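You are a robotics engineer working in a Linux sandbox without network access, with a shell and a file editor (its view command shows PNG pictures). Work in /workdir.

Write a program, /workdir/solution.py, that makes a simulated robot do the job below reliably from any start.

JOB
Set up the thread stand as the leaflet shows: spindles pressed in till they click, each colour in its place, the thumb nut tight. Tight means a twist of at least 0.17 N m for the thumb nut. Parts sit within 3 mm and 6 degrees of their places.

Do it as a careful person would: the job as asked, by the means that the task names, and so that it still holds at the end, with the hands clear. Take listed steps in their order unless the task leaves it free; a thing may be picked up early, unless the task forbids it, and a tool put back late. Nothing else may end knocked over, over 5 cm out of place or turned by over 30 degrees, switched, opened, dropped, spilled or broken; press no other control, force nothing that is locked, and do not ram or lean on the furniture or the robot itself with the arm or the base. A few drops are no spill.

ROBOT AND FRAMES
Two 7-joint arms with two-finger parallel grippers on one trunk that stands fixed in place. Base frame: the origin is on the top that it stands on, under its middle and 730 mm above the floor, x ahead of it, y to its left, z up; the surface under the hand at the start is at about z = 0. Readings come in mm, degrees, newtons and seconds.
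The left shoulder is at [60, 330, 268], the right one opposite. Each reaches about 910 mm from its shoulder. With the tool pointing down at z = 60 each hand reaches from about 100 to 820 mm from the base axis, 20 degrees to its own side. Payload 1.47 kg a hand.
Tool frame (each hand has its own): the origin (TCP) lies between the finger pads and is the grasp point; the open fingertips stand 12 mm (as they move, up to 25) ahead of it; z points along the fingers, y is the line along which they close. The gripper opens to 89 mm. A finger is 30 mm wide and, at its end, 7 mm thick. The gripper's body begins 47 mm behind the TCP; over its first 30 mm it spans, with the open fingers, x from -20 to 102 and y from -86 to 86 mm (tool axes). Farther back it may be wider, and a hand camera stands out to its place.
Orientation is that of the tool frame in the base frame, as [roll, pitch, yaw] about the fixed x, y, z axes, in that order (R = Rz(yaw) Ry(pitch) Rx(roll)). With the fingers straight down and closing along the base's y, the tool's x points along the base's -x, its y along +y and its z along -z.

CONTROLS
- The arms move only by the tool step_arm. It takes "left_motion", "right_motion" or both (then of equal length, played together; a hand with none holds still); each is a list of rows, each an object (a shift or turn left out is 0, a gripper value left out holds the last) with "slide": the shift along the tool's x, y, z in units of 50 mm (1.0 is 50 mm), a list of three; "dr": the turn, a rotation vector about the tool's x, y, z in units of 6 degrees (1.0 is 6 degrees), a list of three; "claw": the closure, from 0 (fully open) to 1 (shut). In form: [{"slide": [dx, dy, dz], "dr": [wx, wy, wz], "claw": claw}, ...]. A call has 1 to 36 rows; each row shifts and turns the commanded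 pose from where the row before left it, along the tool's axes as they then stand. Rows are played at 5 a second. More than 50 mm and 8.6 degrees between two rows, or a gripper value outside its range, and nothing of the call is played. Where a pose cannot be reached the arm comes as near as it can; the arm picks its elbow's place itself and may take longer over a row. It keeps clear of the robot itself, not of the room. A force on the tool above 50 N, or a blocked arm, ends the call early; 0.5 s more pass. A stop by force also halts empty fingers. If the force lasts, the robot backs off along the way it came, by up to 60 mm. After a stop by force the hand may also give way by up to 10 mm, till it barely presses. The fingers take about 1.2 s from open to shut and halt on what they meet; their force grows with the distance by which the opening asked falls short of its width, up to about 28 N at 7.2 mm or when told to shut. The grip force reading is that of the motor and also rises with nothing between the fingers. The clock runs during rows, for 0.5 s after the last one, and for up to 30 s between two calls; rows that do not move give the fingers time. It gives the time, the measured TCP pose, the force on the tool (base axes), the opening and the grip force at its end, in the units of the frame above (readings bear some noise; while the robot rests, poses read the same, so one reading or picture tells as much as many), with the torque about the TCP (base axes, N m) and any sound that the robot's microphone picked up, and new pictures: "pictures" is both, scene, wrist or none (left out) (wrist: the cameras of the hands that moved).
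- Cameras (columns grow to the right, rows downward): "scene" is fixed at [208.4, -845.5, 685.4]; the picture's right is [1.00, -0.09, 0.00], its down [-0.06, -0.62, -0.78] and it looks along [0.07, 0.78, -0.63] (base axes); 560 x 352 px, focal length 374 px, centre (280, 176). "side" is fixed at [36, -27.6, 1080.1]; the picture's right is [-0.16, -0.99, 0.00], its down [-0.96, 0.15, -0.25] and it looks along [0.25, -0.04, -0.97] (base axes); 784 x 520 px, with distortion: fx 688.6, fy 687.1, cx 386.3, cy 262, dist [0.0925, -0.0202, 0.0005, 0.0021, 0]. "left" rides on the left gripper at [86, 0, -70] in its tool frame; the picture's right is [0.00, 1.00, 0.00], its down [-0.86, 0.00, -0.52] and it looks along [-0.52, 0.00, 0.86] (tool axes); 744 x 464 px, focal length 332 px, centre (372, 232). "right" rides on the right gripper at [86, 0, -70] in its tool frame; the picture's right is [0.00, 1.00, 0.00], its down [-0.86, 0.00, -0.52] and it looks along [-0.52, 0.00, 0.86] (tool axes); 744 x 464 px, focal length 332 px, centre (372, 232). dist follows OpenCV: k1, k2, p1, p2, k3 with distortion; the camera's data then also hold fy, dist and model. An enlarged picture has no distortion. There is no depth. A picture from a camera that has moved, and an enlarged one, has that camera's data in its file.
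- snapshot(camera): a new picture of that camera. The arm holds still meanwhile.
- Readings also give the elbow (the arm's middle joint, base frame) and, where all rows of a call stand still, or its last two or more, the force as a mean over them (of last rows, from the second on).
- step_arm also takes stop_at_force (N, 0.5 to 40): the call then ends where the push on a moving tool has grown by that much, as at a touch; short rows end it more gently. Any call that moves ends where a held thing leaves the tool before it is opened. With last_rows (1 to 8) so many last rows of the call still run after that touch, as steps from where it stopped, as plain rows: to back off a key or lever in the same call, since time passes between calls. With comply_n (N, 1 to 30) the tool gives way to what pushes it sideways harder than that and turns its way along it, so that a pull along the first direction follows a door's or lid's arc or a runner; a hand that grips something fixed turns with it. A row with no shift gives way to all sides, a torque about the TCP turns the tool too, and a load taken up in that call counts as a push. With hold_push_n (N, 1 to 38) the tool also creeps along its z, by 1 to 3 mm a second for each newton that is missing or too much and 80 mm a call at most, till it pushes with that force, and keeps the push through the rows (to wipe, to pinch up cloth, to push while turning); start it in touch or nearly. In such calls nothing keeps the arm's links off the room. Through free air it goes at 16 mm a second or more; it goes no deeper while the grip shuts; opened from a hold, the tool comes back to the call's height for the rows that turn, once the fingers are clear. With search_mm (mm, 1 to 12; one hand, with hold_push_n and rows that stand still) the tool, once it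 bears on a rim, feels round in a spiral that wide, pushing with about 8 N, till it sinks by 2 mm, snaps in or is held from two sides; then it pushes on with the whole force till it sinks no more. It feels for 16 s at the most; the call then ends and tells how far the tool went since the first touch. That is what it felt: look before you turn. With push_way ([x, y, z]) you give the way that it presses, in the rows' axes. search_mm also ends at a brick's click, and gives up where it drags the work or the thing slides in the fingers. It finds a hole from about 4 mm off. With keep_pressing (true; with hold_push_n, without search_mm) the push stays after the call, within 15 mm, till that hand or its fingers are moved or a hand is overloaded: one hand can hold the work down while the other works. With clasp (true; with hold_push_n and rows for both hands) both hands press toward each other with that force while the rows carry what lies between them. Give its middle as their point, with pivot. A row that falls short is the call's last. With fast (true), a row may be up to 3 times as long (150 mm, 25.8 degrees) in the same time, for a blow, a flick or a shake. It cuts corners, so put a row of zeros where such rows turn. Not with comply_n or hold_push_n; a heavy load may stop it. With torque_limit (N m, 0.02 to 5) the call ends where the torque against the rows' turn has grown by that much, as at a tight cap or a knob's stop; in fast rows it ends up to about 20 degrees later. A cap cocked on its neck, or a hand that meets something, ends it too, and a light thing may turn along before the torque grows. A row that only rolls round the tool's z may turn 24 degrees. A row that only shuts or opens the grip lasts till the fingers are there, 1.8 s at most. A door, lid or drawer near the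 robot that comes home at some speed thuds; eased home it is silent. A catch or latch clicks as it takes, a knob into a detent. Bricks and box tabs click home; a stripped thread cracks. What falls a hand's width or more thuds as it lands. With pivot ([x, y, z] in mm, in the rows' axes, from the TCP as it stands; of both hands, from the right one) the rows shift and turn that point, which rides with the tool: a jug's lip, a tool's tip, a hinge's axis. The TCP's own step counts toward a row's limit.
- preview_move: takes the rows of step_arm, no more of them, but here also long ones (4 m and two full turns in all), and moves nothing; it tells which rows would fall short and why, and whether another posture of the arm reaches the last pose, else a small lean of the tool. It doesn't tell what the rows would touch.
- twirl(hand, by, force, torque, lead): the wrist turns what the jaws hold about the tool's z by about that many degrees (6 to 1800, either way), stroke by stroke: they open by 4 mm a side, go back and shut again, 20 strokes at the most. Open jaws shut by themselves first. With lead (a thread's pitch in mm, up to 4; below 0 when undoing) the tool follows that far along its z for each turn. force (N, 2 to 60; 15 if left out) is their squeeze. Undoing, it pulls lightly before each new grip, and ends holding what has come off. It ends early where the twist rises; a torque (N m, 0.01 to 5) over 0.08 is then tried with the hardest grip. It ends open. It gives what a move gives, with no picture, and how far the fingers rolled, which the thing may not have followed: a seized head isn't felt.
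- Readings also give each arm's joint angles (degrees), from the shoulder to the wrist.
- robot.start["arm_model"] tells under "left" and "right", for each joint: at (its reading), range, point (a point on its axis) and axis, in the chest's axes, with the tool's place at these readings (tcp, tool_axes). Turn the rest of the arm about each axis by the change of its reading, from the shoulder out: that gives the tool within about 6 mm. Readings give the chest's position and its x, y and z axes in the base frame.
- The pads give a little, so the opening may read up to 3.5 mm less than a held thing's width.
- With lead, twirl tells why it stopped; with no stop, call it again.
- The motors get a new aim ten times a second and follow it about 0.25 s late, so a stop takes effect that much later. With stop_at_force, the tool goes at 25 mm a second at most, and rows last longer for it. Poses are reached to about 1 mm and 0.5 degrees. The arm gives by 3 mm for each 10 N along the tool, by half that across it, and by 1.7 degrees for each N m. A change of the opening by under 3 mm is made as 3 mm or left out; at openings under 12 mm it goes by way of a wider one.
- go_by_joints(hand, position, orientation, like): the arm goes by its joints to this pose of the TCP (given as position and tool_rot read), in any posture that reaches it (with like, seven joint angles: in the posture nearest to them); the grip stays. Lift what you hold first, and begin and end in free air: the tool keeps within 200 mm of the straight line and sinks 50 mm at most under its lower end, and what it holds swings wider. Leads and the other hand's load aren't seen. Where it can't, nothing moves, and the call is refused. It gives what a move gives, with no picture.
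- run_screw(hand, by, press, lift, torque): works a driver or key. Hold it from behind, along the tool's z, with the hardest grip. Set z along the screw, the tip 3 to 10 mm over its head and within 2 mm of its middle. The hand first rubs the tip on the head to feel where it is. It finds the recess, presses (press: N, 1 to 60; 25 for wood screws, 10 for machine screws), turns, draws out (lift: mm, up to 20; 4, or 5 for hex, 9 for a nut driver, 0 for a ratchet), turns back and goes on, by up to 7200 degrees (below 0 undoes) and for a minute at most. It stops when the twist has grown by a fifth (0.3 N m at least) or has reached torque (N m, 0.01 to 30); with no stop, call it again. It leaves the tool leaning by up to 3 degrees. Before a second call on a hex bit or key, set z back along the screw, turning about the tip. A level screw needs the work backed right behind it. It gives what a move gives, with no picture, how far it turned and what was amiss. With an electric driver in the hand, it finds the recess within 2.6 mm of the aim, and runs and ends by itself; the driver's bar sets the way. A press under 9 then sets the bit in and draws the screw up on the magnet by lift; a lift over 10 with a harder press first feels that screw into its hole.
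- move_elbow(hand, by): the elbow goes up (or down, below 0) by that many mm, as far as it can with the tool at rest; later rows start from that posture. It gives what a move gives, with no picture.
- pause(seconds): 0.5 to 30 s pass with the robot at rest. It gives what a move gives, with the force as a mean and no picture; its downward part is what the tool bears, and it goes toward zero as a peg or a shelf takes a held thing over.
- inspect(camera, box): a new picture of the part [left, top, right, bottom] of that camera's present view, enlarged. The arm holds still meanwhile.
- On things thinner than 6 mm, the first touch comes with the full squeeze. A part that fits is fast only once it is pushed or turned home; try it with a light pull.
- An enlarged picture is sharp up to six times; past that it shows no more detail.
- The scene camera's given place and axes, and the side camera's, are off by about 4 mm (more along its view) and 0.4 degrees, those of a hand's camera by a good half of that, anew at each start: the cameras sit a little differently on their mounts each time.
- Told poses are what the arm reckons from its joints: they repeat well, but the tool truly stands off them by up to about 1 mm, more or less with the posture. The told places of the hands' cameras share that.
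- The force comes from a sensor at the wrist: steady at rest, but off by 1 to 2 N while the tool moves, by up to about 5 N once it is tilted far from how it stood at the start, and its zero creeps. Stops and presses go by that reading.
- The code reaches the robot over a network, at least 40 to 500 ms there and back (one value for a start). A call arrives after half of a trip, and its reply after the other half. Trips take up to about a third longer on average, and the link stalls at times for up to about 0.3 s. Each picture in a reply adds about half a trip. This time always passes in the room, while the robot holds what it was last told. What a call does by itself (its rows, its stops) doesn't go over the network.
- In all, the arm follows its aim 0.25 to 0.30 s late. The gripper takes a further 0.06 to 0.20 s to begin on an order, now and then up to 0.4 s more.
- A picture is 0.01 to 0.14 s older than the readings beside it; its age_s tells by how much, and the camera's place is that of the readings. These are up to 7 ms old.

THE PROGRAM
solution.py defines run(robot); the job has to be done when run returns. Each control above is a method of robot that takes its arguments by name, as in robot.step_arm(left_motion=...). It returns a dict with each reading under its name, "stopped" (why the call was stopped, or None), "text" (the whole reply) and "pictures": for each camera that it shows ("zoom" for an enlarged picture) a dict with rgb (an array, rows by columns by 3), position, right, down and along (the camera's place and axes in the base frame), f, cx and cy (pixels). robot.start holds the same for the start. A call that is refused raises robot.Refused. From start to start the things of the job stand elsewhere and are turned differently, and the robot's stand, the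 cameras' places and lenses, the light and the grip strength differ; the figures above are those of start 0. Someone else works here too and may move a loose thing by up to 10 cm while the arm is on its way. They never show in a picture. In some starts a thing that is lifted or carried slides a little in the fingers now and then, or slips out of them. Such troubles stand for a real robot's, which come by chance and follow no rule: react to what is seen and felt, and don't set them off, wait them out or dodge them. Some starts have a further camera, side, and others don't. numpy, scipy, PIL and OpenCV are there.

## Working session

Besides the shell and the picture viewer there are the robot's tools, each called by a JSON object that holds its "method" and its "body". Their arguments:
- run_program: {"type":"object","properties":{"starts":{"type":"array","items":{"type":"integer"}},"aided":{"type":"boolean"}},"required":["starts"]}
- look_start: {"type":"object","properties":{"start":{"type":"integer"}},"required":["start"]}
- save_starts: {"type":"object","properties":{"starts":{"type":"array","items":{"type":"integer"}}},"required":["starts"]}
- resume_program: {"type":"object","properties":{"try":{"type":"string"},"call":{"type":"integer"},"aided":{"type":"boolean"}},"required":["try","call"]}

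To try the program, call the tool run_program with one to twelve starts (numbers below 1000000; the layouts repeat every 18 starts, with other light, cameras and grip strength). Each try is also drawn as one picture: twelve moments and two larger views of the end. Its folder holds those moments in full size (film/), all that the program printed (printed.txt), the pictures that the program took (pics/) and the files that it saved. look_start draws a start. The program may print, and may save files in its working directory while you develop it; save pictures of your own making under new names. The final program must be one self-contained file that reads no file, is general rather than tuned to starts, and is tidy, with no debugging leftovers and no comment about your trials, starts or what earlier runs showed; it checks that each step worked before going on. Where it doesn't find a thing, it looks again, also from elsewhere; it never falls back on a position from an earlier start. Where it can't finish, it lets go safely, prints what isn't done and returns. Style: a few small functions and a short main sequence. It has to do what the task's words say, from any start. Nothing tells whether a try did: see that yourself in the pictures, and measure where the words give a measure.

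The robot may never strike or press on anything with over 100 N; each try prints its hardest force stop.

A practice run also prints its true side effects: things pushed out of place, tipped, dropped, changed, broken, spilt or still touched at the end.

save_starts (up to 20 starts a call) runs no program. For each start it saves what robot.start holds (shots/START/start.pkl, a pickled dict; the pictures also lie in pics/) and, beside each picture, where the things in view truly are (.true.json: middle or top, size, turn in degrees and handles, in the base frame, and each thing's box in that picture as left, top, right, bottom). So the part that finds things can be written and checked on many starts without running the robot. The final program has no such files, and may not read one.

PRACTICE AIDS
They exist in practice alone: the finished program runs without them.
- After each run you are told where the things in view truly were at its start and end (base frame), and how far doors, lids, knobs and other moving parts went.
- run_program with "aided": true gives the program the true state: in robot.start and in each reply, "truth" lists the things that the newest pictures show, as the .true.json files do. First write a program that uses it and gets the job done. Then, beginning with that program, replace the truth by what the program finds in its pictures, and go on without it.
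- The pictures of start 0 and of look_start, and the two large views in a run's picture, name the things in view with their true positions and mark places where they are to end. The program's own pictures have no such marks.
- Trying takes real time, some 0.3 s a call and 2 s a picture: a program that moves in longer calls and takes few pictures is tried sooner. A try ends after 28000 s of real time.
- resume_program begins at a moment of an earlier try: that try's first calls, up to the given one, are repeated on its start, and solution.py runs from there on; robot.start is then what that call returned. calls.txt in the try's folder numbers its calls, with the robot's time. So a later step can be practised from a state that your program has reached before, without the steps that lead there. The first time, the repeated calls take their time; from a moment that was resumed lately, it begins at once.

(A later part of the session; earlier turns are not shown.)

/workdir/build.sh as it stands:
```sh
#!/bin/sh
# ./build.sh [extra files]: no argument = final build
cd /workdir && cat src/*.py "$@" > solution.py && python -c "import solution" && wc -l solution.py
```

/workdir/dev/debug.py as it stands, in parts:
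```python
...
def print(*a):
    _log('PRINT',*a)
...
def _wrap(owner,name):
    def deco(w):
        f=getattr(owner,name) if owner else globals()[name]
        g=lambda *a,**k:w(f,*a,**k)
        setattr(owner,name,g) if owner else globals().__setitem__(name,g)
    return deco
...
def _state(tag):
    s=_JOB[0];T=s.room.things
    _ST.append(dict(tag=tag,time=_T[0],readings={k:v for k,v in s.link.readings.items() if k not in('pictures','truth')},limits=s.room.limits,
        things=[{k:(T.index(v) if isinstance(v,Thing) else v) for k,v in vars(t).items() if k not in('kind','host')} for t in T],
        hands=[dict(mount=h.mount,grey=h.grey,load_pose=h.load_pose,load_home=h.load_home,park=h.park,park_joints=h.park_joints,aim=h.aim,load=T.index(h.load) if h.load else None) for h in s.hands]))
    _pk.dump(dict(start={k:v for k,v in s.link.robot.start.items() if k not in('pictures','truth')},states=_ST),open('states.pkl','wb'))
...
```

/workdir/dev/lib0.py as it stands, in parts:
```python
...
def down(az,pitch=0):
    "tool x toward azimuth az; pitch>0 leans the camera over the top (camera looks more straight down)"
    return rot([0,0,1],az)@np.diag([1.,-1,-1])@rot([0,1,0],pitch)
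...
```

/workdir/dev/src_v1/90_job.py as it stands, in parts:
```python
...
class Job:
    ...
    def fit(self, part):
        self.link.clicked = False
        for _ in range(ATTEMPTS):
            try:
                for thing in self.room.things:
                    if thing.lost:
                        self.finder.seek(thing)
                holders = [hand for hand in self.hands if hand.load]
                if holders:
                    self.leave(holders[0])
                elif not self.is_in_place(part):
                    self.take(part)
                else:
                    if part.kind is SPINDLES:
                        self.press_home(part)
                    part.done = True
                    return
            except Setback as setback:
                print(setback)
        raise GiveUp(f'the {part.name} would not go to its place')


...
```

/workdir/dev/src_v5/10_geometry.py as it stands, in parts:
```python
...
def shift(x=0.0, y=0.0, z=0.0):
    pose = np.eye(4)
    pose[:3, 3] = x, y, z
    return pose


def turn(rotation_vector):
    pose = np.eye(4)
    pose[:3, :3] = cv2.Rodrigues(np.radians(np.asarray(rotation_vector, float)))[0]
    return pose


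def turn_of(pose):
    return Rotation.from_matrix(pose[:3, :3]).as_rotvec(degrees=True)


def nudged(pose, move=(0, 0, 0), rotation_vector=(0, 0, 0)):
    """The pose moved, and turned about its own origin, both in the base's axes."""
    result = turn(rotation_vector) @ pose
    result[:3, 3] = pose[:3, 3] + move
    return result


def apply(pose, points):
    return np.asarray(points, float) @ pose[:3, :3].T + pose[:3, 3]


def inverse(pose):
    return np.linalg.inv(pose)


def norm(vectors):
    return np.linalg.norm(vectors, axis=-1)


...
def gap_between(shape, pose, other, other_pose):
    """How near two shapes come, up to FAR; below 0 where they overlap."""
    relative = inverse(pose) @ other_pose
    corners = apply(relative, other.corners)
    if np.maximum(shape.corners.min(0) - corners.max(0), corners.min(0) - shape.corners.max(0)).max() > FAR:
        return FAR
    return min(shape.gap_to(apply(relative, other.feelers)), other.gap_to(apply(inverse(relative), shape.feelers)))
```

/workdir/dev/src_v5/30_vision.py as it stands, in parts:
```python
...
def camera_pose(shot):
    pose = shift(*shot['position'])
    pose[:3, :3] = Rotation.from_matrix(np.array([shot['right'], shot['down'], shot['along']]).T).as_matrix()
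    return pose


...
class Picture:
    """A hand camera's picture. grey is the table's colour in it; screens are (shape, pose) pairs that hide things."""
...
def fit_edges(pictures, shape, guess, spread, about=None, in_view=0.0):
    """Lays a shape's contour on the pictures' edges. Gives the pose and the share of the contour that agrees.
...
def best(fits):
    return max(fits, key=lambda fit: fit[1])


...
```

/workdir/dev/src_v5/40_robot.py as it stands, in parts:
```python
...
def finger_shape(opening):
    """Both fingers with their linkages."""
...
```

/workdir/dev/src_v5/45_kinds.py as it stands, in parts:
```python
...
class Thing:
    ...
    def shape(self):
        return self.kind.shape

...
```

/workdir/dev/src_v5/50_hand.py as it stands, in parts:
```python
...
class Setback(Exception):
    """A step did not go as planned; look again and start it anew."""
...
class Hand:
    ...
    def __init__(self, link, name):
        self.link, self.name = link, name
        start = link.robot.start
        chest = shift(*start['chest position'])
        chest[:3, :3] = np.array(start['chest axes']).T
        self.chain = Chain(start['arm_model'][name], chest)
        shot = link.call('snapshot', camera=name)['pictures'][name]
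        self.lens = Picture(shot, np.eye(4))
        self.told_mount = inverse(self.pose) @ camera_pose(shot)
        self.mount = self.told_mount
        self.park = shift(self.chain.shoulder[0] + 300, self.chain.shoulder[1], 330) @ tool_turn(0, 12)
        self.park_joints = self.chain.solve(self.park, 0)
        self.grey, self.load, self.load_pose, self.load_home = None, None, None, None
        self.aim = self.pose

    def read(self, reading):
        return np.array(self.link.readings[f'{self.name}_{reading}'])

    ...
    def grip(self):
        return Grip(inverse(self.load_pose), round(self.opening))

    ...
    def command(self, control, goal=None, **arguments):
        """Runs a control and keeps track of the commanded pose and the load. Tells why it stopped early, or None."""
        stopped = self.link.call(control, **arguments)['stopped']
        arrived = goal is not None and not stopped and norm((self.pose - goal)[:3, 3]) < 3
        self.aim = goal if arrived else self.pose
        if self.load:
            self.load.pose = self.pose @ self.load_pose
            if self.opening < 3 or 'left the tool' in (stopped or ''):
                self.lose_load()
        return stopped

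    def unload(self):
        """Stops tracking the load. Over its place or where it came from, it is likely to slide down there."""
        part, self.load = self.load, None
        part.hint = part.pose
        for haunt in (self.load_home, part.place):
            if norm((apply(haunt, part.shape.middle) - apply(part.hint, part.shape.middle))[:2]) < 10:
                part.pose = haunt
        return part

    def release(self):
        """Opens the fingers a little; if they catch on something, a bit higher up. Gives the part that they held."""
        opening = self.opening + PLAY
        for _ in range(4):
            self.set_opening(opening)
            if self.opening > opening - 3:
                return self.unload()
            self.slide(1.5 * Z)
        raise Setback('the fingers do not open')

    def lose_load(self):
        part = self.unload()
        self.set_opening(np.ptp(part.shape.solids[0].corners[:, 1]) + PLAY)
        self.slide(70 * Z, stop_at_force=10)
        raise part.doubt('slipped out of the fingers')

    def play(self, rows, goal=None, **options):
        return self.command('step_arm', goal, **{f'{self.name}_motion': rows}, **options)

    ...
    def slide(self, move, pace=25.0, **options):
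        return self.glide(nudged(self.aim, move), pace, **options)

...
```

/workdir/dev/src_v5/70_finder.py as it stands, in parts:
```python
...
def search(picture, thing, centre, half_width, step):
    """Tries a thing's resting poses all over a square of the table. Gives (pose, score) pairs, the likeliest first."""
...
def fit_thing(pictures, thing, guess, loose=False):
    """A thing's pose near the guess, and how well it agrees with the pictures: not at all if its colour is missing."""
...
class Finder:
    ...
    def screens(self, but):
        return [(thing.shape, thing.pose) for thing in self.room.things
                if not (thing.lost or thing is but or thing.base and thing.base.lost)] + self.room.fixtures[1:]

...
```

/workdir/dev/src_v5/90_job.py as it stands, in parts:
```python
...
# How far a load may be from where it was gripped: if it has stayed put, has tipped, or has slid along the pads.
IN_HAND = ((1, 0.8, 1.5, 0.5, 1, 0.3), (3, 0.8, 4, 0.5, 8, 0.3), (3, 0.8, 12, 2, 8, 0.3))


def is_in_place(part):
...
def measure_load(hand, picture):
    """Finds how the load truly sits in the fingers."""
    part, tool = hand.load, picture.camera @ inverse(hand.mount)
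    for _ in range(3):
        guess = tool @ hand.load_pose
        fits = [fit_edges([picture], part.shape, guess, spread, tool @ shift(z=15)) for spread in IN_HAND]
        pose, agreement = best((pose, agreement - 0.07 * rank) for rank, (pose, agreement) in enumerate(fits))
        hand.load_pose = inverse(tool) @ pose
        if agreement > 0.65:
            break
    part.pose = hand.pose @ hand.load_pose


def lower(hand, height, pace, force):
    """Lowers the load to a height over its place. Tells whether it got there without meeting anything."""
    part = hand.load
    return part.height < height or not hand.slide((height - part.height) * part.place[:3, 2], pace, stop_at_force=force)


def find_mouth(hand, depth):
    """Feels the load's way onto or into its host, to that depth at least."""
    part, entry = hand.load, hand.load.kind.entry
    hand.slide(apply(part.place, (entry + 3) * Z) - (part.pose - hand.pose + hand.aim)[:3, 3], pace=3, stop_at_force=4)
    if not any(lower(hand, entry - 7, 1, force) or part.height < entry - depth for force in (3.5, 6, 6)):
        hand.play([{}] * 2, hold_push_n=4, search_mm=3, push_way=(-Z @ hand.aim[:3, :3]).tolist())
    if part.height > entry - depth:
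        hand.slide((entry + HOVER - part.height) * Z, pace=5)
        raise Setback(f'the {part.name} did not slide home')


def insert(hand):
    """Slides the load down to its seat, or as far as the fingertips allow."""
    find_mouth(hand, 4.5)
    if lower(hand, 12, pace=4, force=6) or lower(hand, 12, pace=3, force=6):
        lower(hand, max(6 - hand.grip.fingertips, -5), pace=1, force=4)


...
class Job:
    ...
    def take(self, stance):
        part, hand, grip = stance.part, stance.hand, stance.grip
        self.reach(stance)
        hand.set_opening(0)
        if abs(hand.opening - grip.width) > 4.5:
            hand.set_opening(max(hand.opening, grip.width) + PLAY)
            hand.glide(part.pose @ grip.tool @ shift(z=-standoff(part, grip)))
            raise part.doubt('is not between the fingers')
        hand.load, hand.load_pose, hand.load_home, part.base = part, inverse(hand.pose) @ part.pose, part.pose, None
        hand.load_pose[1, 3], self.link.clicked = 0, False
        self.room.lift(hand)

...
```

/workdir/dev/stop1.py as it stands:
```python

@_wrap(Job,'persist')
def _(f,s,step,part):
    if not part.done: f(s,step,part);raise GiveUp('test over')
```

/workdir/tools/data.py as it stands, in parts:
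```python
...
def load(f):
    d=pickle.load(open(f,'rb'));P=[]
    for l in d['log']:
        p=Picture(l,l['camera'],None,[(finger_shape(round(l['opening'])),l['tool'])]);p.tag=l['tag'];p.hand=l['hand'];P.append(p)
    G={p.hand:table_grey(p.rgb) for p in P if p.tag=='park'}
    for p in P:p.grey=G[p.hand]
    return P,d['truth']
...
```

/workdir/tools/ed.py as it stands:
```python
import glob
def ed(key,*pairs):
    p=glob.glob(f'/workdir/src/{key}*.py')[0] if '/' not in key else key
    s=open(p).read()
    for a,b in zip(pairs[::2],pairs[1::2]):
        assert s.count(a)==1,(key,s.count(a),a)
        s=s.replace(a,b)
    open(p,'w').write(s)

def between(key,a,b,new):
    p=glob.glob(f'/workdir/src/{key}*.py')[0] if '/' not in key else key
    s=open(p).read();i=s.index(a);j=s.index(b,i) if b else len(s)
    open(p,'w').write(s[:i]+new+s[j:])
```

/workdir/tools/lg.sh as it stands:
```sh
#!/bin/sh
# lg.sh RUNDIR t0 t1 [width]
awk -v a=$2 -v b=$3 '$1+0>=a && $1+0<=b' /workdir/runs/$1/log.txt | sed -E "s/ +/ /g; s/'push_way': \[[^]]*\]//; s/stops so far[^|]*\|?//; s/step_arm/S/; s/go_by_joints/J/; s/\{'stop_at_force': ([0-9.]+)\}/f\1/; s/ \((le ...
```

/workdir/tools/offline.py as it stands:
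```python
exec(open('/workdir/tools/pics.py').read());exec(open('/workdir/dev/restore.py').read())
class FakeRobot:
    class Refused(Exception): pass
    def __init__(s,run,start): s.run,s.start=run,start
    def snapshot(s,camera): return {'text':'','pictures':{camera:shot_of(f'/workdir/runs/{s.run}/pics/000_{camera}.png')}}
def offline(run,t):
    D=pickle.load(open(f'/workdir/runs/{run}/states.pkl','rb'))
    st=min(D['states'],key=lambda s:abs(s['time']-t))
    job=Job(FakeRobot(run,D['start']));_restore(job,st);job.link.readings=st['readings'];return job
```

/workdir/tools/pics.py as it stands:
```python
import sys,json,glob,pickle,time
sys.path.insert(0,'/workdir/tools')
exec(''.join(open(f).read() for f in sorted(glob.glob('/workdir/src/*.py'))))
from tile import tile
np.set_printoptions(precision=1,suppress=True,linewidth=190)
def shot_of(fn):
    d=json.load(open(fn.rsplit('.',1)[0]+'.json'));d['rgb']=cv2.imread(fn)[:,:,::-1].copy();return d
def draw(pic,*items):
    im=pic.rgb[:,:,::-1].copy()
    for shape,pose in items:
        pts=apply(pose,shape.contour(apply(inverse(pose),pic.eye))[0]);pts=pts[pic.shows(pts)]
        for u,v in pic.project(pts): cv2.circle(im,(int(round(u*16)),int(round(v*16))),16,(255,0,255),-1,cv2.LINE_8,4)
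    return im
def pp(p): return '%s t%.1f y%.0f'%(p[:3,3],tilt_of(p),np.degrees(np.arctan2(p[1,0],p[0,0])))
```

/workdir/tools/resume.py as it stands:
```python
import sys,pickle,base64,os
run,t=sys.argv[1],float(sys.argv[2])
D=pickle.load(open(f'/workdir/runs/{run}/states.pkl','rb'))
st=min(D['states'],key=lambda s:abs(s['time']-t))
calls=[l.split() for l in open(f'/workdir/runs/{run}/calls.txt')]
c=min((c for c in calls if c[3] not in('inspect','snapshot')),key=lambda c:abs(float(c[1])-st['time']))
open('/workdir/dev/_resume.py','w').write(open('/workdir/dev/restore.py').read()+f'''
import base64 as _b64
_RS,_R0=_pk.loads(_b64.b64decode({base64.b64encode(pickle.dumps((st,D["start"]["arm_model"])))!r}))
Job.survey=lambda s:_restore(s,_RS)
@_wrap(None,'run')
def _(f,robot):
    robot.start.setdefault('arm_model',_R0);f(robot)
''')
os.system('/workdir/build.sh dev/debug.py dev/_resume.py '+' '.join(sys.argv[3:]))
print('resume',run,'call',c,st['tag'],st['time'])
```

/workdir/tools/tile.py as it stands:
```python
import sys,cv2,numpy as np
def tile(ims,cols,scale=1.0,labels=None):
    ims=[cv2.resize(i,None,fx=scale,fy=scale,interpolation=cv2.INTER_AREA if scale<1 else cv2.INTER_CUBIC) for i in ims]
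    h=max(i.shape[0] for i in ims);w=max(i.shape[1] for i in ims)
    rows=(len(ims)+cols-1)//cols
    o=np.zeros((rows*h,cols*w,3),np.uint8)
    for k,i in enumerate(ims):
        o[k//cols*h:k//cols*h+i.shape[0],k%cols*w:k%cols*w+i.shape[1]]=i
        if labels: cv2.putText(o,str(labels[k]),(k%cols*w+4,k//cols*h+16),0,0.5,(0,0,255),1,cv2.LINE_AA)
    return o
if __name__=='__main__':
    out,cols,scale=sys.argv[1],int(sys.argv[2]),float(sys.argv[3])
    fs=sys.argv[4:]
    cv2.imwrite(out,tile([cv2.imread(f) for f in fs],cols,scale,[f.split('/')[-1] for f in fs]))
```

View /tmp/t.png

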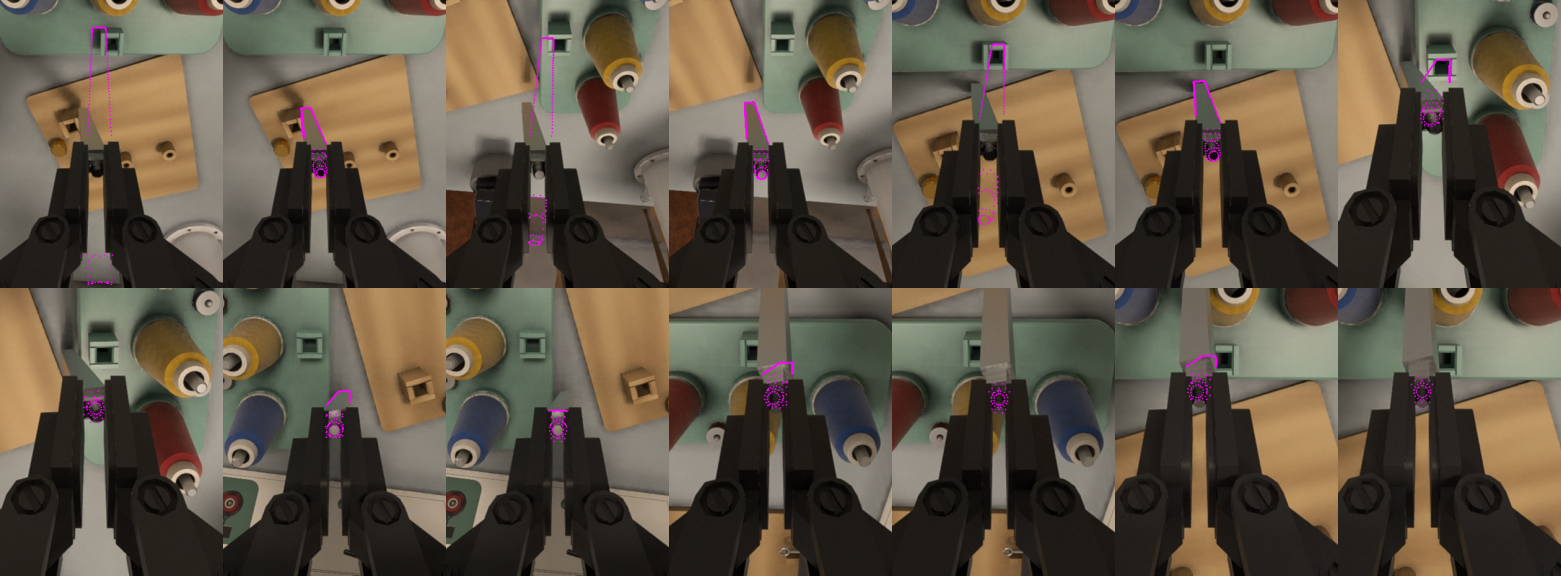

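```bash
cd /workdir && grep -h " lower .*(-5,)" runs/0{19,20,25,28}_*/log.txt | awk '{for(i=1;i<=NF;i++)if($i=="(-5,)")print $(i-1),$(i+1)}' | sort | uniq -c; grep " lower .*(-5,) True" runs/0{19,20,25,28}_*/log.txt | cut -c1-120 | head; tools/lg.sh 019_start50 470 500 170; python tools/tile.py /tmp/t.png 3 0.7 $(grep -E "^ 48[05].* measure_load" runs/019_start50/log.txt | awk '{printf "runs/019_start50/f%03d_SPINDLE_0.jpg\n",$3}' | sed -n '1p;9p;18p')
```

```text
     36 cone False
     32 holder False
     12 mast False
     39 spindle False
 470.4 S left 1 [287.3 196.8 142.6] F [-0.1 0.8 0. ] T [-0.14, -0.02, -0.01] o 16.00 
 473.3 S left 10 f5 [287.3 197.4 104.3] F [0.1 0.8 0. ] T [-0.14, 0.02, 0.0] o 16.00 
 474.9 S left 1 [287.4 197.4 104.4] F [ 0.1 0.8 -0.1] T [-0.16, 0.01, 0.0] o 8.00 
 477.0 S left 6 [287.3 197.5 149.6] F [ 0.2 0.9 -0.3] T [-0.15, 0.03, 0.0] o 8.00 
 479.4 J left 0 [226.5 -62.9 149.2] F [0.8 1.5 5.9] T [-0.09, -0.11, -0.01] o 8.00 [ 67. -5. 0. 132. -0. 52. 3.] 
 480.7 fit 102 measure_load SPINDLE ag 0.23 [227.3 -63.5 53.5] t0.6 y-156 moved [ 0.3 -0. 0.4] turned [-0.1 -0.2 0. ] 0.2s
 480.7 fit 103 measure_load SPINDLE ag 0.38 [210.1 -27.6 55.9] t30.2 y-156 moved [-6. 12.7 -4.1] turned [27.9 12.9 -0. ] 0.3s
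 480.7 fit 104 measure_load SPINDLE ag 0.47 [226.6 -62.6 32.5] t0.3 y-156 moved [ 0. 0.2 -20.6] turned [0.7 0.2 0. ] 0.3s
 480.7 fit 105 measure_hosts STAND ag 0.89 [229.6 -69.6 0.7] t0.1 y-156 moved [-0.2 0.1 -0.2] turned [-0. 0. -0.] 0.8s
 480.7 PRINT Trying again: the middle spindle has shifted in the fingers.
 484.6 J left 0 [225.1 -59.6 165. ] F [ 0.4 0.8 -0.2] T [-0.14, 0.06, 0.0] o 8.00 [ 67. -5. 0. 133. 0. 51. -4.] 
 485.9 fit 106 measure_load SPINDLE ag 0.47 [224.7 -61.1 49.1] t0.3 y-156 moved [-0. -0.6 0.1] turned [-0.3 -0.2 0. ] 0.3s
 485.9 fit 107 measure_load SPINDLE ag 0.46 [225.1 -61.5 49.6] t0.2 y-156 moved [ 0.2 -1. 0.5] turned [-0.2 -0.3 0. ] 0.2s
 485.9 fit 108 measure_load SPINDLE ag 0.46 [225.1 -61.5 49.6] t0.2 y-156 moved [ 0.3 -1.1 0.6] turned [-0.2 -0.3 0. ] 0.4s
 485.9 fit 109 measure_hosts STAND ag 0.86 [229.5 -69.9 0.6] t0.2 y-156 moved [-0.1 -0.2 -0.1] turned [-0.1 -0. 0. ] 0.8s
 489.8 S left 2 [225.6 -58.9 158.2] F [ 0.5 1. -0.1] T [-0.16, 0.07, 0.0] o 8.00 
 491.3 S left 3 f4 [225.4 -59.1 152.3] F [ 0.2 0.7 -0.3] T [-0.11, 0.02, 0.0] o 8.00 
 493.4 S left 10 f3.5 [226. -59.7 149.4] F [0.3 0.8 0.7] T [-0.14, 0.02, -0.01] o 8.00 stopped in row 6: FORCE
 493.4 lower middle spindle (5, 1, 3.5) False [-0.4 0.7 11.9]
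 495.4 S left 7 f6 [225.1 -60.3 149.2] F [-0.1 1.3 0.6] T [-0.13, 0.02, 0.0] o 8.00 stopped in row 6: FORCE
 495.4 lower middle spindle (5, 1, 6) False [ 0.6 0.6 11.7]
 497.4 S left 7 f6 [225.6 -59.8 149.1] F [0.4 0.9 0.3] T [-0.15, 0.04, 0.0] o 8.00 stopped in row 6: FORCE
 497.4 lower middle spindle (5, 1, 6) False [-0.2 1. 11.6]
```

View /tmp/t.png

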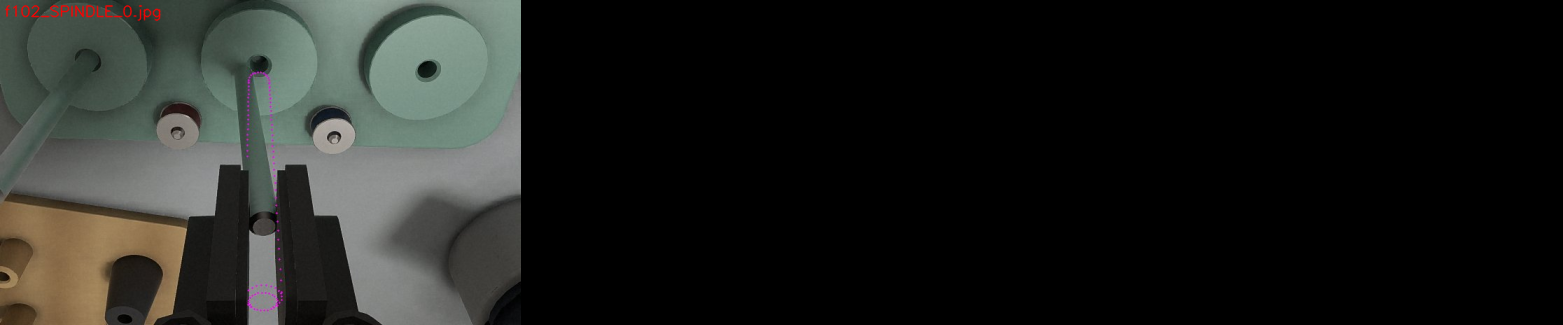

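```bash
cd /workdir && cat > /tmp/e.py <<'EOF'
import sys; sys.path.insert(0,'/workdir/tools')
from ed import *
ed('50','''        self.grey, self.load, self.load_pose, self.load_home = None, None, None, None
''','''        self.grey = self.load = self.load_pose = self.load_width = self.load_home = None
''','''                self.lose_load()
        return stopped
''','''                self.lose_load()
            if self.opening < self.load_width - 3:
                self.follow_load()
        return stopped

    def hold(self, part):
        """Starts tracking a part that the fingers have just shut on."""
        self.load, self.load_home, self.load_width, part.base = part, part.pose, self.opening, None
        self.load_pose = inverse(self.pose) @ part.pose
        self.load_pose[1, 3] = 0

    def follow_load(self):
        """Works out from the narrower grip how far the load has slid down. Lets it go if it is seated, else lifts it."""
        part, pads, drop = self.load, finger_shape(round(self.opening) + 2), 3
        while gap_between(pads, self.pose, part.shape, nudged(part.pose, (3 - drop) * Z)) < -0.3:
            drop += 1
        part.pose = nudged(part.pose, -drop * Z)
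        self.load_pose, self.load_width = inverse(self.pose) @ part.pose, self.opening
        if any(norm(apply(haunt, part.shape.middle) - part.middle) < 8 for haunt in (self.load_home, part.place)):
            self.lose_load()
        self.slide(drop * Z, pace=8, stop_at_force=10)
        raise Setback(f'the {part.name} has slid in the fingers')
''')
ed('90','''        hand.load, hand.load_pose, hand.load_home, part.base = part, inverse(hand.pose) @ part.pose, part.pose, None
        hand.load_pose[1, 3], self.link.clicked = 0, False
''','''        self.link.clicked = False
        hand.hold(part)
''','''    """Finds how the load truly sits in the fingers."""
    part, tool = hand.load, picture.camera @ inverse(hand.mount)
    for _ in range(3):
        guess = tool @ hand.load_pose
        fits = [fit_edges([picture], part.shape, guess, spread, tool @ shift(z=15)) for spread in IN_HAND]
        pose, agreement = best((pose, agreement - 0.07 * rank) for rank, (pose, agreement) in enumerate(fits))
        hand.load_pose = inverse(tool) @ pose
        if agreement > 0.65:
            break
    part.pose = hand.pose @ hand.load_pose
''','''    """Finds how the load truly sits in the fingers. If it is not about where it was, it may have slid or swung far."""
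    def fit_near(guess, spreads=IN_HAND):
        fits = [fit_edges([picture], part.shape, guess, spread, pads, in_view=0.3) for spread in spreads]
        return best((pose, agreement - 0.07 * rank) for rank, (pose, agreement) in enumerate(fits))

    part, tool = hand.load, picture.camera @ inverse(hand.mount)
    held, pads = tool @ hand.load_pose, tool @ shift(z=15)
    pose, agreement = fit_near(held)
    if agreement < 0.65:
        guesses = [pads @ turn(angle * Y) @ inverse(pads) @ nudged(held, -drop * Z)
                   for drop, angle in product((0, 20, 40), range(-30, 31, 15))]
        guesses = [guess for guess in guesses if gap_between(finger_shape(0), tool, part.shape, guess) < 0]
        pose, agreement = fit_near(best(fit_near(guess, IN_HAND[2:]) for guess in [pose, *guesses])[0])
    if agreement > 0.5:
        hand.load_pose = inverse(tool) @ pose
    part.pose = hand.pose @ hand.load_pose
''','''def find_mouth(hand, depth):''','''def draw_back(hand):
    """Lifts the load off its host again, and gives the Setback to raise."""
    part = hand.load
    hand.slide((part.kind.entry + HOVER - part.height) * Z, pace=5)
    return Setback(f'the {part.name} did not slide home')


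def find_mouth(hand, depth):''','''        hand.slide((entry + HOVER - part.height) * Z, pace=5)
        raise Setback(f'the {part.name} did not slide home')
''','''        raise draw_back(hand)
''','''        lower(hand, max(6 - hand.grip.fingertips, -5), pace=1, force=4)
''','''        lower(hand, max(6 - hand.grip.fingertips, -7), pace=1, force=4)
    if hand.load.height < -6:
        raise draw_back(hand)
''')
EOF
python /tmp/e.py; cat dev/restore.py; grep -h " lower .*(-5,)" runs/0{19,20,25,28}_*/log.txt | tr -d ']' | awk '{print $NF}' | sort -n | sed -n '1,6p;$p' | tr '\n' ' '
cat > /tmp/a.py <<'EOF'
exec(open('/workdir/tools/offline.py').read())
job=offline('028_start108',645.5)
hand=job.hands[0];room=job.room;part=hand.load
def pic(n,hand,opening=8,scr=()):
    shot=shot_of(f'/workdir/runs/027_start108/pics/{n}_zoom.png')
    tool = camera_pose(shot) @ inverse(hand.told_mount)
    return Picture(shot, tool @ hand.mount, hand.grey, [(finger_shape(opening), tool),*scr]),tool
lp0=hand.load_pose.copy()
for n in (401,408,414,428):
    P,tool=pic(n,hand);t=time.time()
    measure_load(hand,P)
    a=fit_edges([P], part.shape, tool@hand.load_pose, IN_HAND[0], tool @ shift(z=15))[1]
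    print(n,round(a,2),hand.load_pose[:3,3],turn_of(hand.load_pose@inverse(lp0)),time.time()-t)
hand.load=None;part.hint=part.pose
ims=[]
for n in (1319,1322):
    P,_=pic(n,job.hands[1],89,job.finder.screens(part))
    F=search(P,part,job.bar.middle,30,2)[:4]
    for g,s in F:
        p,a=fit_thing([P],part,g,loose=True);print(n,round(s,2),round(a,2),pp(p),gap_between(part.shape,p,job.bar.shape,job.bar.pose));ims.append(draw(P,(part.shape,p)))
cv2.imwrite('/tmp/t.png',tile(ims,4,0.5))
EOF
python /tmp/a.py; ls runs/027_start108/pics/*.png | sort -t/ -k4 -n | tail -14 | xargs -n1 basename | tr '\n' ' '
```

```text
def _restore(s,st):
    T=s.room.things;s.room.limits=st['limits']
    for t,d in zip(T,st['things']): vars(t).update(d);t.base=None if d.get('base') is None else T[d['base']]
    for h,d in zip(s.hands,st['hands']):
        vars(h).update(d);h.load=None if d['load'] is None else T[d['load']]
        if h.load and h.load_home is None: h.load_home=h.load.pose
-1.6 -0.9 -0.8 -0.5 -0.5 -0.3 5.4 401 0.72 [-104.3    2.1  156.6] [ -0.7 -38.2   0.2] 5.240160703659058
408 0.76 [-104.1    2.1  157. ] [ -0.7 -38.    0.2] 0.6896572113037109
414 0.7 [-104.5    2.1  156.9] [ -0.7 -38.2   0.2] 0.8140666484832764
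428 0.67 [-104.9    1.6  156.7] [ -0.8 -38.4   0.2] 0.6895079612731934
1319 0.45 0.6 [ 419.1 -227.5   20. ] t83.0 y8 8.591179528720568
1319 0.43 0.65 [ 419.  -237.     6.3] t88.4 y7 7.311282519990973
1319 0.43 0.67 [ 426.6 -257.6   47.7] t96.9 y6 11.612617442196107
1319 0.42 0.62 [ 426.4 -218.9   92.5] t110.5 y6 11.528959774070465
1322 0.36 0.17 [ 259.5 -278.5   28.5] t69.5 y79 24.243703574477315
1322 0.35 0.15 [ 260.5 -290.6   26.2] t68.2 y83 24.128213409183164
1322 0.34 0.58 [ 446.7 -485.9    3.7] t86.8 y-175 10.137985530339044
1322 0.34 0.69 [ 440.9 -407.3    8.7] t90.0 y-174 11.192494209919541
1286_zoom.png 1289_zoom.png 1292_zoom.png 1295_zoom.png 1298_zoom.png 1301_zoom.png 1304_zoom.png 1307_zoom.png 1310_zoom.png 1313_zoom.png 1316_zoom.png 1319_zoom.png 1322_zoom.png 1325_zoom.png 
```

```bash
cd /workdir && sed -i 's/product((0, 20, 40), range(-30, 31, 15))/product((0, 20, 40), range(-30, 31, 10))/' src/90_job.py && python /tmp/a.py | head -4; cat > /tmp/b.py <<'EOF'
exec(open('/workdir/tools/offline.py').read())
job=offline('028_start108',645.5)
hand=job.hands[0];room=job.room;part=hand.load
def pic(n,hand,opening=8,scr=()):
    shot=shot_of(f'/workdir/runs/027_start108/pics/{n}_zoom.png')
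    tool = camera_pose(shot) @ inverse(hand.told_mount)
    return Picture(shot, tool @ hand.mount, hand.grey, [(finger_shape(opening), tool),*scr]),tool
hand.load=None;part.hint=part.pose
ims=[]
for n in (491,510,529):
    P,_=pic(n,hand,89,job.finder.screens(part))
    F=search(P,part,np.array([309,-56,8.]),130,4)[:4]
    for g,s in F:
        p,a=fit_thing([P],part,g,loose=True);print(n,round(s,2),round(a,2),apply(g,part.shape.middle),pp(p),apply(p,part.shape.middle));ims.append(draw(P,(part.shape,g)))
cv2.imwrite('/tmp/t.png',tile(ims,4,0.52))
EOF
python /tmp/b.py
```

```text
401 0.72 [-104.3    2.1  156.6] [ -0.7 -38.2   0.2] 7.149831295013428
408 0.76 [-104.1    2.1  157. ] [ -0.7 -38.    0.2] 0.8378467559814453
414 0.7 [-104.5    2.1  156.9] [ -0.7 -38.2   0.2] 0.7897450923919678
428 0.67 [-104.9    1.6  156.7] [ -0.8 -38.4   0.2] 0.7738606929779053
491 0.61 0.57 [ 361.  -112.    60.2] [ 404.6 -190.7  101.1] t113.3 y-151 [ 359.9 -111.5   61.9]
491 0.59 0.84 [485.  44.  10.] [485.4 -55.9   6.9] t88.6 y180 [486.   43.    9.4]
491 0.58 0.4 [ 365. -104.   10.] [316.7 -17.1  12.1] t91.4 y29 [ 364.4 -103.8    9.6]
491 0.58 0.71 [477.   56.   40.2] [464.8 -34.4  77. ] t111.3 y172 [479.1  56.7  41. ]
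510 0.46 0.38 [321.  -16.   40.2] [407.3  18.7  75.7] t111.0 y-67 [321.4 -15.5  40.2]
510 0.43 0.75 [ 481.  -112.    60.2] [478.8 -15.8  83.8] t104.4 y3 [ 480.8 -111.6   59.1]
510 0.42 0.77 [ 485.  -112.    40.2] [480.2 -20.1  76.7] t111.8 y6 [ 483.8 -111.9   39.9]
510 0.42 0.66 [485.  -96.   40.2] [480.3  -4.9  78.6] t112.6 y6 [484.  -96.2  40.5]
529 0.58 0.47 [ 481. -228.   10.] [ 481.9 -127.9   11.8] t90.6 y-0 [ 481.7 -226.9   10.7]
529 0.57 0.62 [ 473. -228.   10.] [ 481.5 -128.3    7.6] t87.7 y-3 [ 475.5 -227.1   11.6]
529 0.57 0.46 [ 481. -216.   10.] [ 477.2 -117.3   16.2] t93.1 y3 [ 481.9 -216.    10.8]
529 0.56 0.42 [ 477. -212.   10.] [ 488.8 -113.7    5.9] t85.8 y-6 [ 479.1 -212.    13.1]
```

View /tmp/t.png

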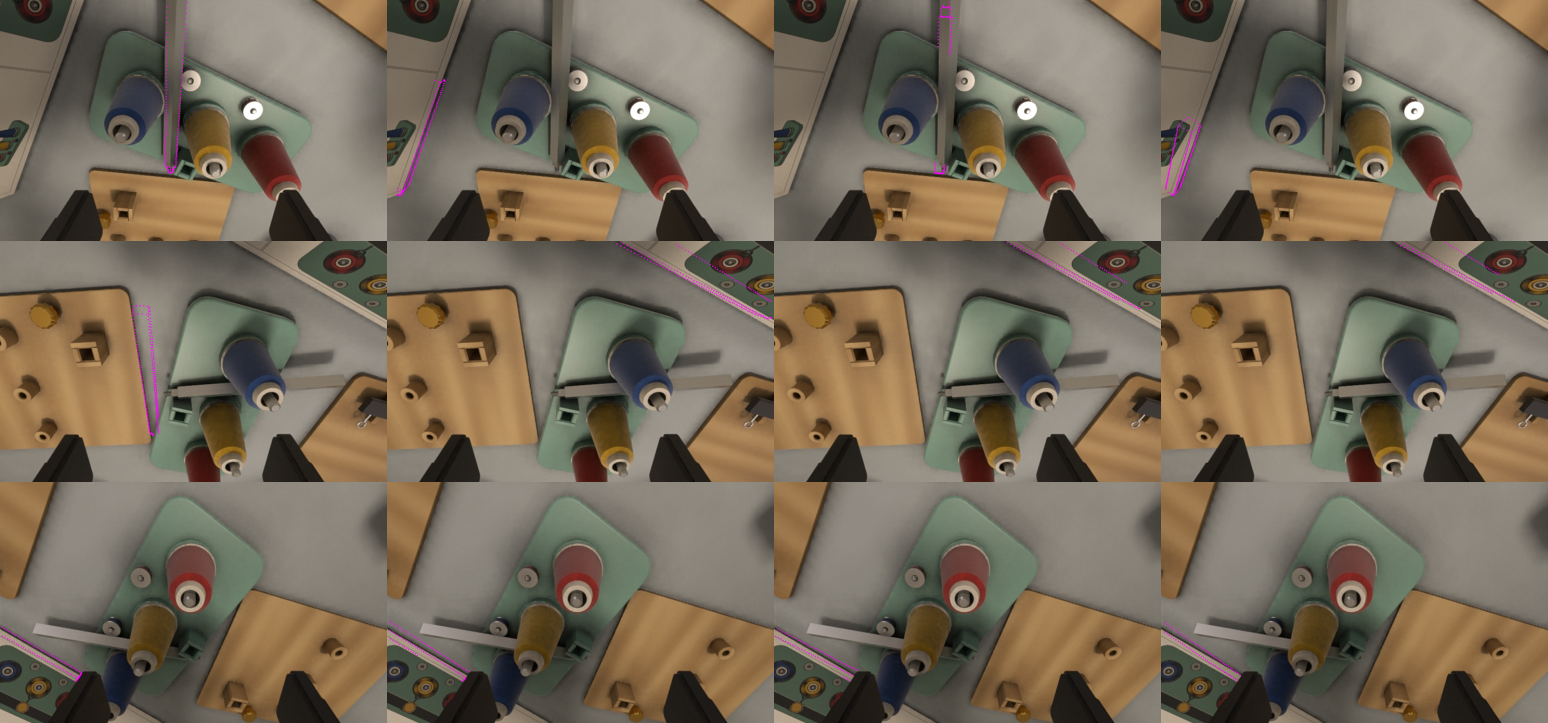

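```bash
cd /workdir && cat > /tmp/s.py <<'EOF'
import re,glob,collections
for f in sorted(glob.glob('/workdir/runs/0[12][0-9]_start*/log.txt')):
    r=f.split('/')[-2]
    if r[:3] not in('015','019','020','025'):continue
    L=open(f).read().split('\n')
    for i,l in enumerate(L):
        if 'slipped out' in l:
            j=max(k for k in range(i) if 'left the tool' in L[k] or re.search(r' o [012]\.',L[k]))
            p=max(k for k in range(i) if 'PLAN' in L[k])
            nxt=next((x for x in L[i:] if 'PLAN' in x or 'Giving' in x),'')
            m=re.search(r'\[[^\]]*\] t[\d.]+',nxt);m0=re.search(r'\[[^\]]*\]',L[p])
            print(r[:3]+r[9:],' '.join(l.split()[5:-5])[-8:],L[j].split()[1][:4],L[j].split()[3],re.sub(r'\s+',' ',m0.group(0)),'->',re.sub(r'\s+',' ',m.group(0)) if m else nxt[:40],round(float(nxt.split()[0])-float(l.split()[0])) if nxt else '')
EOF
python /tmp/s.py
```

```text
01542 d bobbin go_b 0 [ 237.1 -415.7 0. ] -> [394.5 -8.2 20. ] t0.0 35
01548 e holder step 6 [361.9 175.4 8. ] -> [362.2 175. 8. ] t0.0 6
0190 red cone go_b 0 [ 320.6 -353.4 8. ] -> [ 321.7 -363.2 8. ] t0.0 4
0190 mast go_b 0 [404.7 239.7 8. ] -> [398.5 140.1 14. ] t86.0 64
01963 low cone go_b 0 [ 259.2 -437.9 8. ] -> [ 151.2 -366.3 8. ] t0.0 44
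01981 low cone step 6 [ 259.2 -437.7 8. ] -> [ 151.4 -366.5 8. ] t0.0 4
01981 red cone step 6 [ 259.3 -359.5 8. ] -> [ 257.7 -356.2 8. ] t0.0 4
0200 humb nut go_b 0 [361.3 286.9 8. ] -> [376.5 230.6 8. ] t0.0 50
02061 low cone step 6 [ 155.4 -275.2 5.8] -> [ 154.8 -280. 5.7] t13.0 4
02070 lue cone go_b 0 [ 346. -181.3 8. ] -> [ 344.8 -183. 8. ] t0.0 4
02590  spindle go_b 0 [310. 253.7 8. ] -> [425.8 84.4 12.3] t90.2 68
02597 e holder step 18 [174.4 232.3 8. ] -> [ 179.6 -569.8 0. ] t0.0 5
02599 lue cone go_b 0 [ 259.1 -244.9 6.7] -> [ 253.4 -233.2 25. ] t97.6 52
```

```bash
cd /workdir && grep -n "def gap_between" -A14 src/10_geometry.py; grep -n "def gap_to" -A12 src/10_geometry.py; sed -n 1,94p src/30_vision.py
```

```text
230:def gap_between(shape, pose, other, other_pose):
231-    """How near two shapes come, up to FAR; below 0 where they overlap."""
232-    relative = inverse(pose) @ other_pose
233-    corners = apply(relative, other.corners)
234-    if np.maximum(shape.corners.min(0) - corners.max(0), corners.min(0) - shape.corners.max(0)).max() > FAR:
235-        return FAR
236-    return min(shape.gap_to(apply(relative, other.feelers)), other.gap_to(apply(inverse(relative), shape.feelers)))
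220:    def gap_to(self, points, radii=0.0):
221-        """How near the points (or balls around them) come to the shape, up to FAR."""
222-        gap = FAR
223-        for solid in self.solids:
224-            near = np.maximum(solid.least - points, points - solid.most).max(1) - radii < gap
225-            if near.any():
226-                gap = min(gap, (solid.distance(points[near]) - np.broadcast_to(radii, near.shape)[near]).min())
227-        return gap
228-
229-
230-def gap_between(shape, pose, other, other_pose):
231-    """How near two shapes come, up to FAR; below 0 where they overlap."""
232-    relative = inverse(pose) @ other_pose


# ------------------------------------------------------------------ pictures

WAYS = 12  # the number of edge directions that are told apart
LOOSE = (5, 5, 4, 0.4, 0.4, 2)  # how far off an uncalibrated camera may see a large thing: three shifts, three turns
SCATTER = np.random.default_rng(0).normal(size=(3000, 6)) * np.linspace(0.3, 1.3, 3000)[:, None]


def camera_pose(shot):
    pose = shift(*shot['position'])
    pose[:3, :3] = Rotation.from_matrix(np.array([shot['right'], shot['down'], shot['along']]).T).as_matrix()
    return pose


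def table_grey(rgb):
    """The colour of the bare table, from a picture that shows much of it."""
    pixels = rgb[:len(rgb) * 5 // 8:4, ::4][15:, 37:-37].reshape(-1, 3).astype(float)
    return np.median(pixels[(np.ptp(pixels, axis=1) < 0.25 * pixels.max(1)) & (pixels.max(1) > 50)], 0)


def sample(image, pixels):
    flat = pixels.reshape(len(pixels), -1, 2).astype(np.float32)
    values = cv2.remap(image, flat, None, cv2.INTER_LINEAR, borderMode=cv2.BORDER_REPLICATE)
    return values.reshape(*pixels.shape[:-1], -1)


class Picture:
    """A hand camera's picture. grey is the table's colour in it; screens are (shape, pose) pairs that hide things."""

    def __init__(self, shot, camera, grey=None, screens=()):
        self.rgb, self.focal, self.camera, self.grey, self.screens = shot['rgb'], shot['f'], camera, grey, screens
        self.centre = np.array([shot['cx'], shot['cy']]) - 0.5
        self.size = np.array(self.rgb.shape[1::-1])

    @property
    def eye(self):
        return self.camera[:3, 3]

    @cached_property
    def tones(self):
        return np.log(cv2.GaussianBlur(self.rgb.astype(np.float32), (0, 0), 0.8) + 60)

    @cached_property
    def colours(self):
        """A mask for each colour."""
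        rgb = np.log((cv2.GaussianBlur(self.rgb.astype(np.float32), (0, 0), 0.8) + 4) / (self.grey + 4))
        red, blue, light = rgb[..., 0] - rgb[..., 1], rgb[..., 2] - rgb[..., 1], rgb.max(-1)
        masks = {'green': red < -0.11,
                 'red': red + 0.6 * blue > 0.24,
                 'blue': (blue > 0.05) & (blue - 0.1 * light > 0.13),
                 'yellow': (blue < -0.42) & (light > -0.9) | (blue < -0.15) & (light > 0.35),
                 'black': (light < -0.38) & (red < 0.23) & (blue < 0.08),
                 'wood': (red > 0.13) & (blue < -0.2) & (light > -0.7),
                 'steel': (np.abs(red) < 0.12) & (np.abs(blue + 0.06) < 0.12) & self.busy}
        return {name: mask.astype(np.float32) for name, mask in masks.items()}

    @cached_property
    def slopes(self):
        """The tones' gradients as complex numbers, squared so that opposite ones add up."""
        return (((cv2.Sobel(self.tones, -1, 1, 0) + 1j * cv2.Sobel(self.tones, -1, 0, 1)) / 4) ** 2).sum(-1)

    @property
    def busy(self):
        """A mask of what lies within a few mm of an edge."""
        to_edge = cv2.distanceTransform((np.abs(self.slopes) < 0.06 ** 2).astype(np.uint8), cv2.DIST_L2, 3)
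        return to_edge < 5 * self.focal / self.eye[2]

    def edge_maps(self, reach):
        """For each of WAYS directions, how clear an edge across it is within reach (pixels) of each pixel."""
        clearness = np.clip((np.sqrt(np.abs(self.slopes)) - 0.03) / 0.1, 0, 1)
        disc, maps = cv2.getStructuringElement(cv2.MORPH_ELLIPSE, (int(reach) * 2 + 1,) * 2), []
        for way in range(WAYS):
            across = np.cos(np.angle(self.slopes) - 2 * np.pi * way / WAYS) > 0.8
            widened = cv2.dilate((clearness * across).astype(np.float32), disc)
            maps.append(cv2.GaussianBlur(widened, (0, 0), 0.3 + reach / 2))
        return np.pad(maps, ((0, 0), (1, 1), (1, 1)), constant_values=0.4)

    def project(self, points, camera=None):
        camera = self.camera if camera is None else camera
        local = (points - camera[:3, 3]) @ camera[:3, :3]
        return self.centre + self.focal * local[..., :2] / np.maximum(local[..., 2:], 1)

    def cells(self, points):
        """The rows and columns of the points in a map that has a rim of one pixel for all outside the picture."""
        pixels = np.clip(self.project(points) + 1.5, 0, self.size + 1).astype(int)
        return pixels[..., 1], pixels[..., 0]

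    def normals(self, points, directions):
        return unit(self.project(points + 0.1 * directions) - self.project(points))[:, ::-1] * [1, -1]

    def ways(self, points, directions):
        return np.round(np.arctan2(*self.normals(points, directions).T[::-1]) * WAYS / np.pi).astype(int) % WAYS
```

```bash
cd /workdir && cat > /tmp/e.py <<'EOF'
import sys; sys.path.insert(0,'/workdir/tools')
from ed import *
ed('90','''fit_near(guess, IN_HAND[2:])''','''fit_near(guess, [ASKEW])''',
'''(3, 0.8, 12, 2, 8, 0.3))
''','''(3, 0.8, 12, 2, 8, 0.3))
ASKEW = (2, 0.5, 7, 4, 4, 0.3)
''')
EOF
python /tmp/e.py; sed -i 's/    measure_load(hand,P)/    hand.load_pose=lp0.copy();measure_load(hand,P)/' /tmp/a.py; python /tmp/a.py | head -4
```

```text
401 0.85 [-69.5 -15.4 198.4] [  4.8 -21.4  -0.8] 6.111627101898193
408 0.92 [-58.7 -12.7 195. ] [  3.8 -19.6  -0.4] 5.410979509353638
414 0.73 [-65.4 -11.4 186.2] [  3.7 -21.7  -0.7] 5.77938985824585
428 0.74 [-81.7 -22.6 182.8] [  7.5 -27.1  -1.3] 5.85437798500061
```

```bash
cd /workdir && sed -i 's/load_home=h.load_home,/load_home=h.load_home,load_width=h.load_width,/' dev/debug.py && cat >> dev/restore.py <<'EOF'
        if h.load and h.load_width is None: h.load_width=st['readings'][h.name+'_opening']
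EOF
cat > dev/poke.py <<'EOF'

@_wrap(Job,'leave')
def _(f,s,hand,_once=[]):
    if not _once: _once.append(1);hand.play([{}])
    f(s,hand)
EOF
python tools/resume.py 028_start108 645.5 dev/stop1.py dev/poke.py
```

```text
1953 solution.py
resume 028_start108 call ['348', '645.5', 's', 'step_arm'] leave 645.5
```

{"method": "resume_program", "body": {"try": "027_start108", "call": 351, "aided": true}}

```text
start 108: the program ran to its end; ended at 712 s after 38 calls; force stops 0; side effects: none; picture: runs/030_start108/film.png
truly, at the start (base frame, mm): thread stand base middle [315.0, -98.0, 25.0], turned 9.0 degrees; cone holder middle [374.0, 68.0, 21.0], turned -92.0 degrees; red thread cone middle [321.0, -353.0, 47.0], turned 18.0 degrees; cone holder middle [424.0, 161.0, 25.0], turned 49.0 degrees; yellow thread cone middle [307.0, -447.0, 47.0], turned -84.0 degrees; cone holder middle [247.0, 234.0, 25.0], turned -112.0 degrees; blue thread cone middle [189.0, -266.0, 45.0], turned -175.0 degrees; red bobbin middle [188.0, -436.0, 11.0], turned 166.0 degrees; blue bobbin middle [278.0, -280.0, 14.0], turned 57.0 degrees; mast middle [405.0, 240.0, 107.0], turned -90.0 degrees; thread guide bar middle [397.0, -359.0, 25.0], turned -84.0 degrees; spindle middle [310.0, 255.0, 58.0], turned -90.0 degrees; spindle middle [310.0, 190.0, 58.0], turned -90.0 degrees; spindle middle [310.0, 125.0, 58.0], turned -90.0 degrees; thumb nut middle [362.0, 287.0, 19.0], turned -64.0 degrees; parts board middle [325.0, 190.0, 21.0], turned -90.0 degrees
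truly, at the end (base frame, mm): thread stand base middle [315.0, -98.0, 25.0], turned 9.0 degrees; red thread cone middle [243.0, -118.0, 71.0], turned 80.0 degrees; yellow thread cone middle [317.0, -106.0, 71.0], turned -10.0 degrees; blue thread cone middle [391.0, -96.0, 71.0], turned -148.0 degrees; red bobbin middle [285.0, -150.0, 26.0], turned -104.0 degrees; blue bobbin middle [359.0, -139.0, 26.0], turned 116.0 degrees; mast middle [309.0, -56.0, 119.0], turned -171.0 degrees; thread guide bar middle [397.0, -359.0, 25.0], turned -84.0 degrees; spindle middle [391.0, -96.0, 70.0], turned -101.0 degrees; spindle middle [317.0, -108.0, 70.0], turned -135.0 degrees; spindle middle [242.0, -119.0, 70.0], turned -116.0 degrees; thumb nut middle [362.0, 287.0, 19.0], turned -64.0 degrees; parts board middle [313.0, -368.0, 10.0], turned -84.0 degrees; parts board middle [325.0, 190.0, 21.0], turned -90.0 degrees
```

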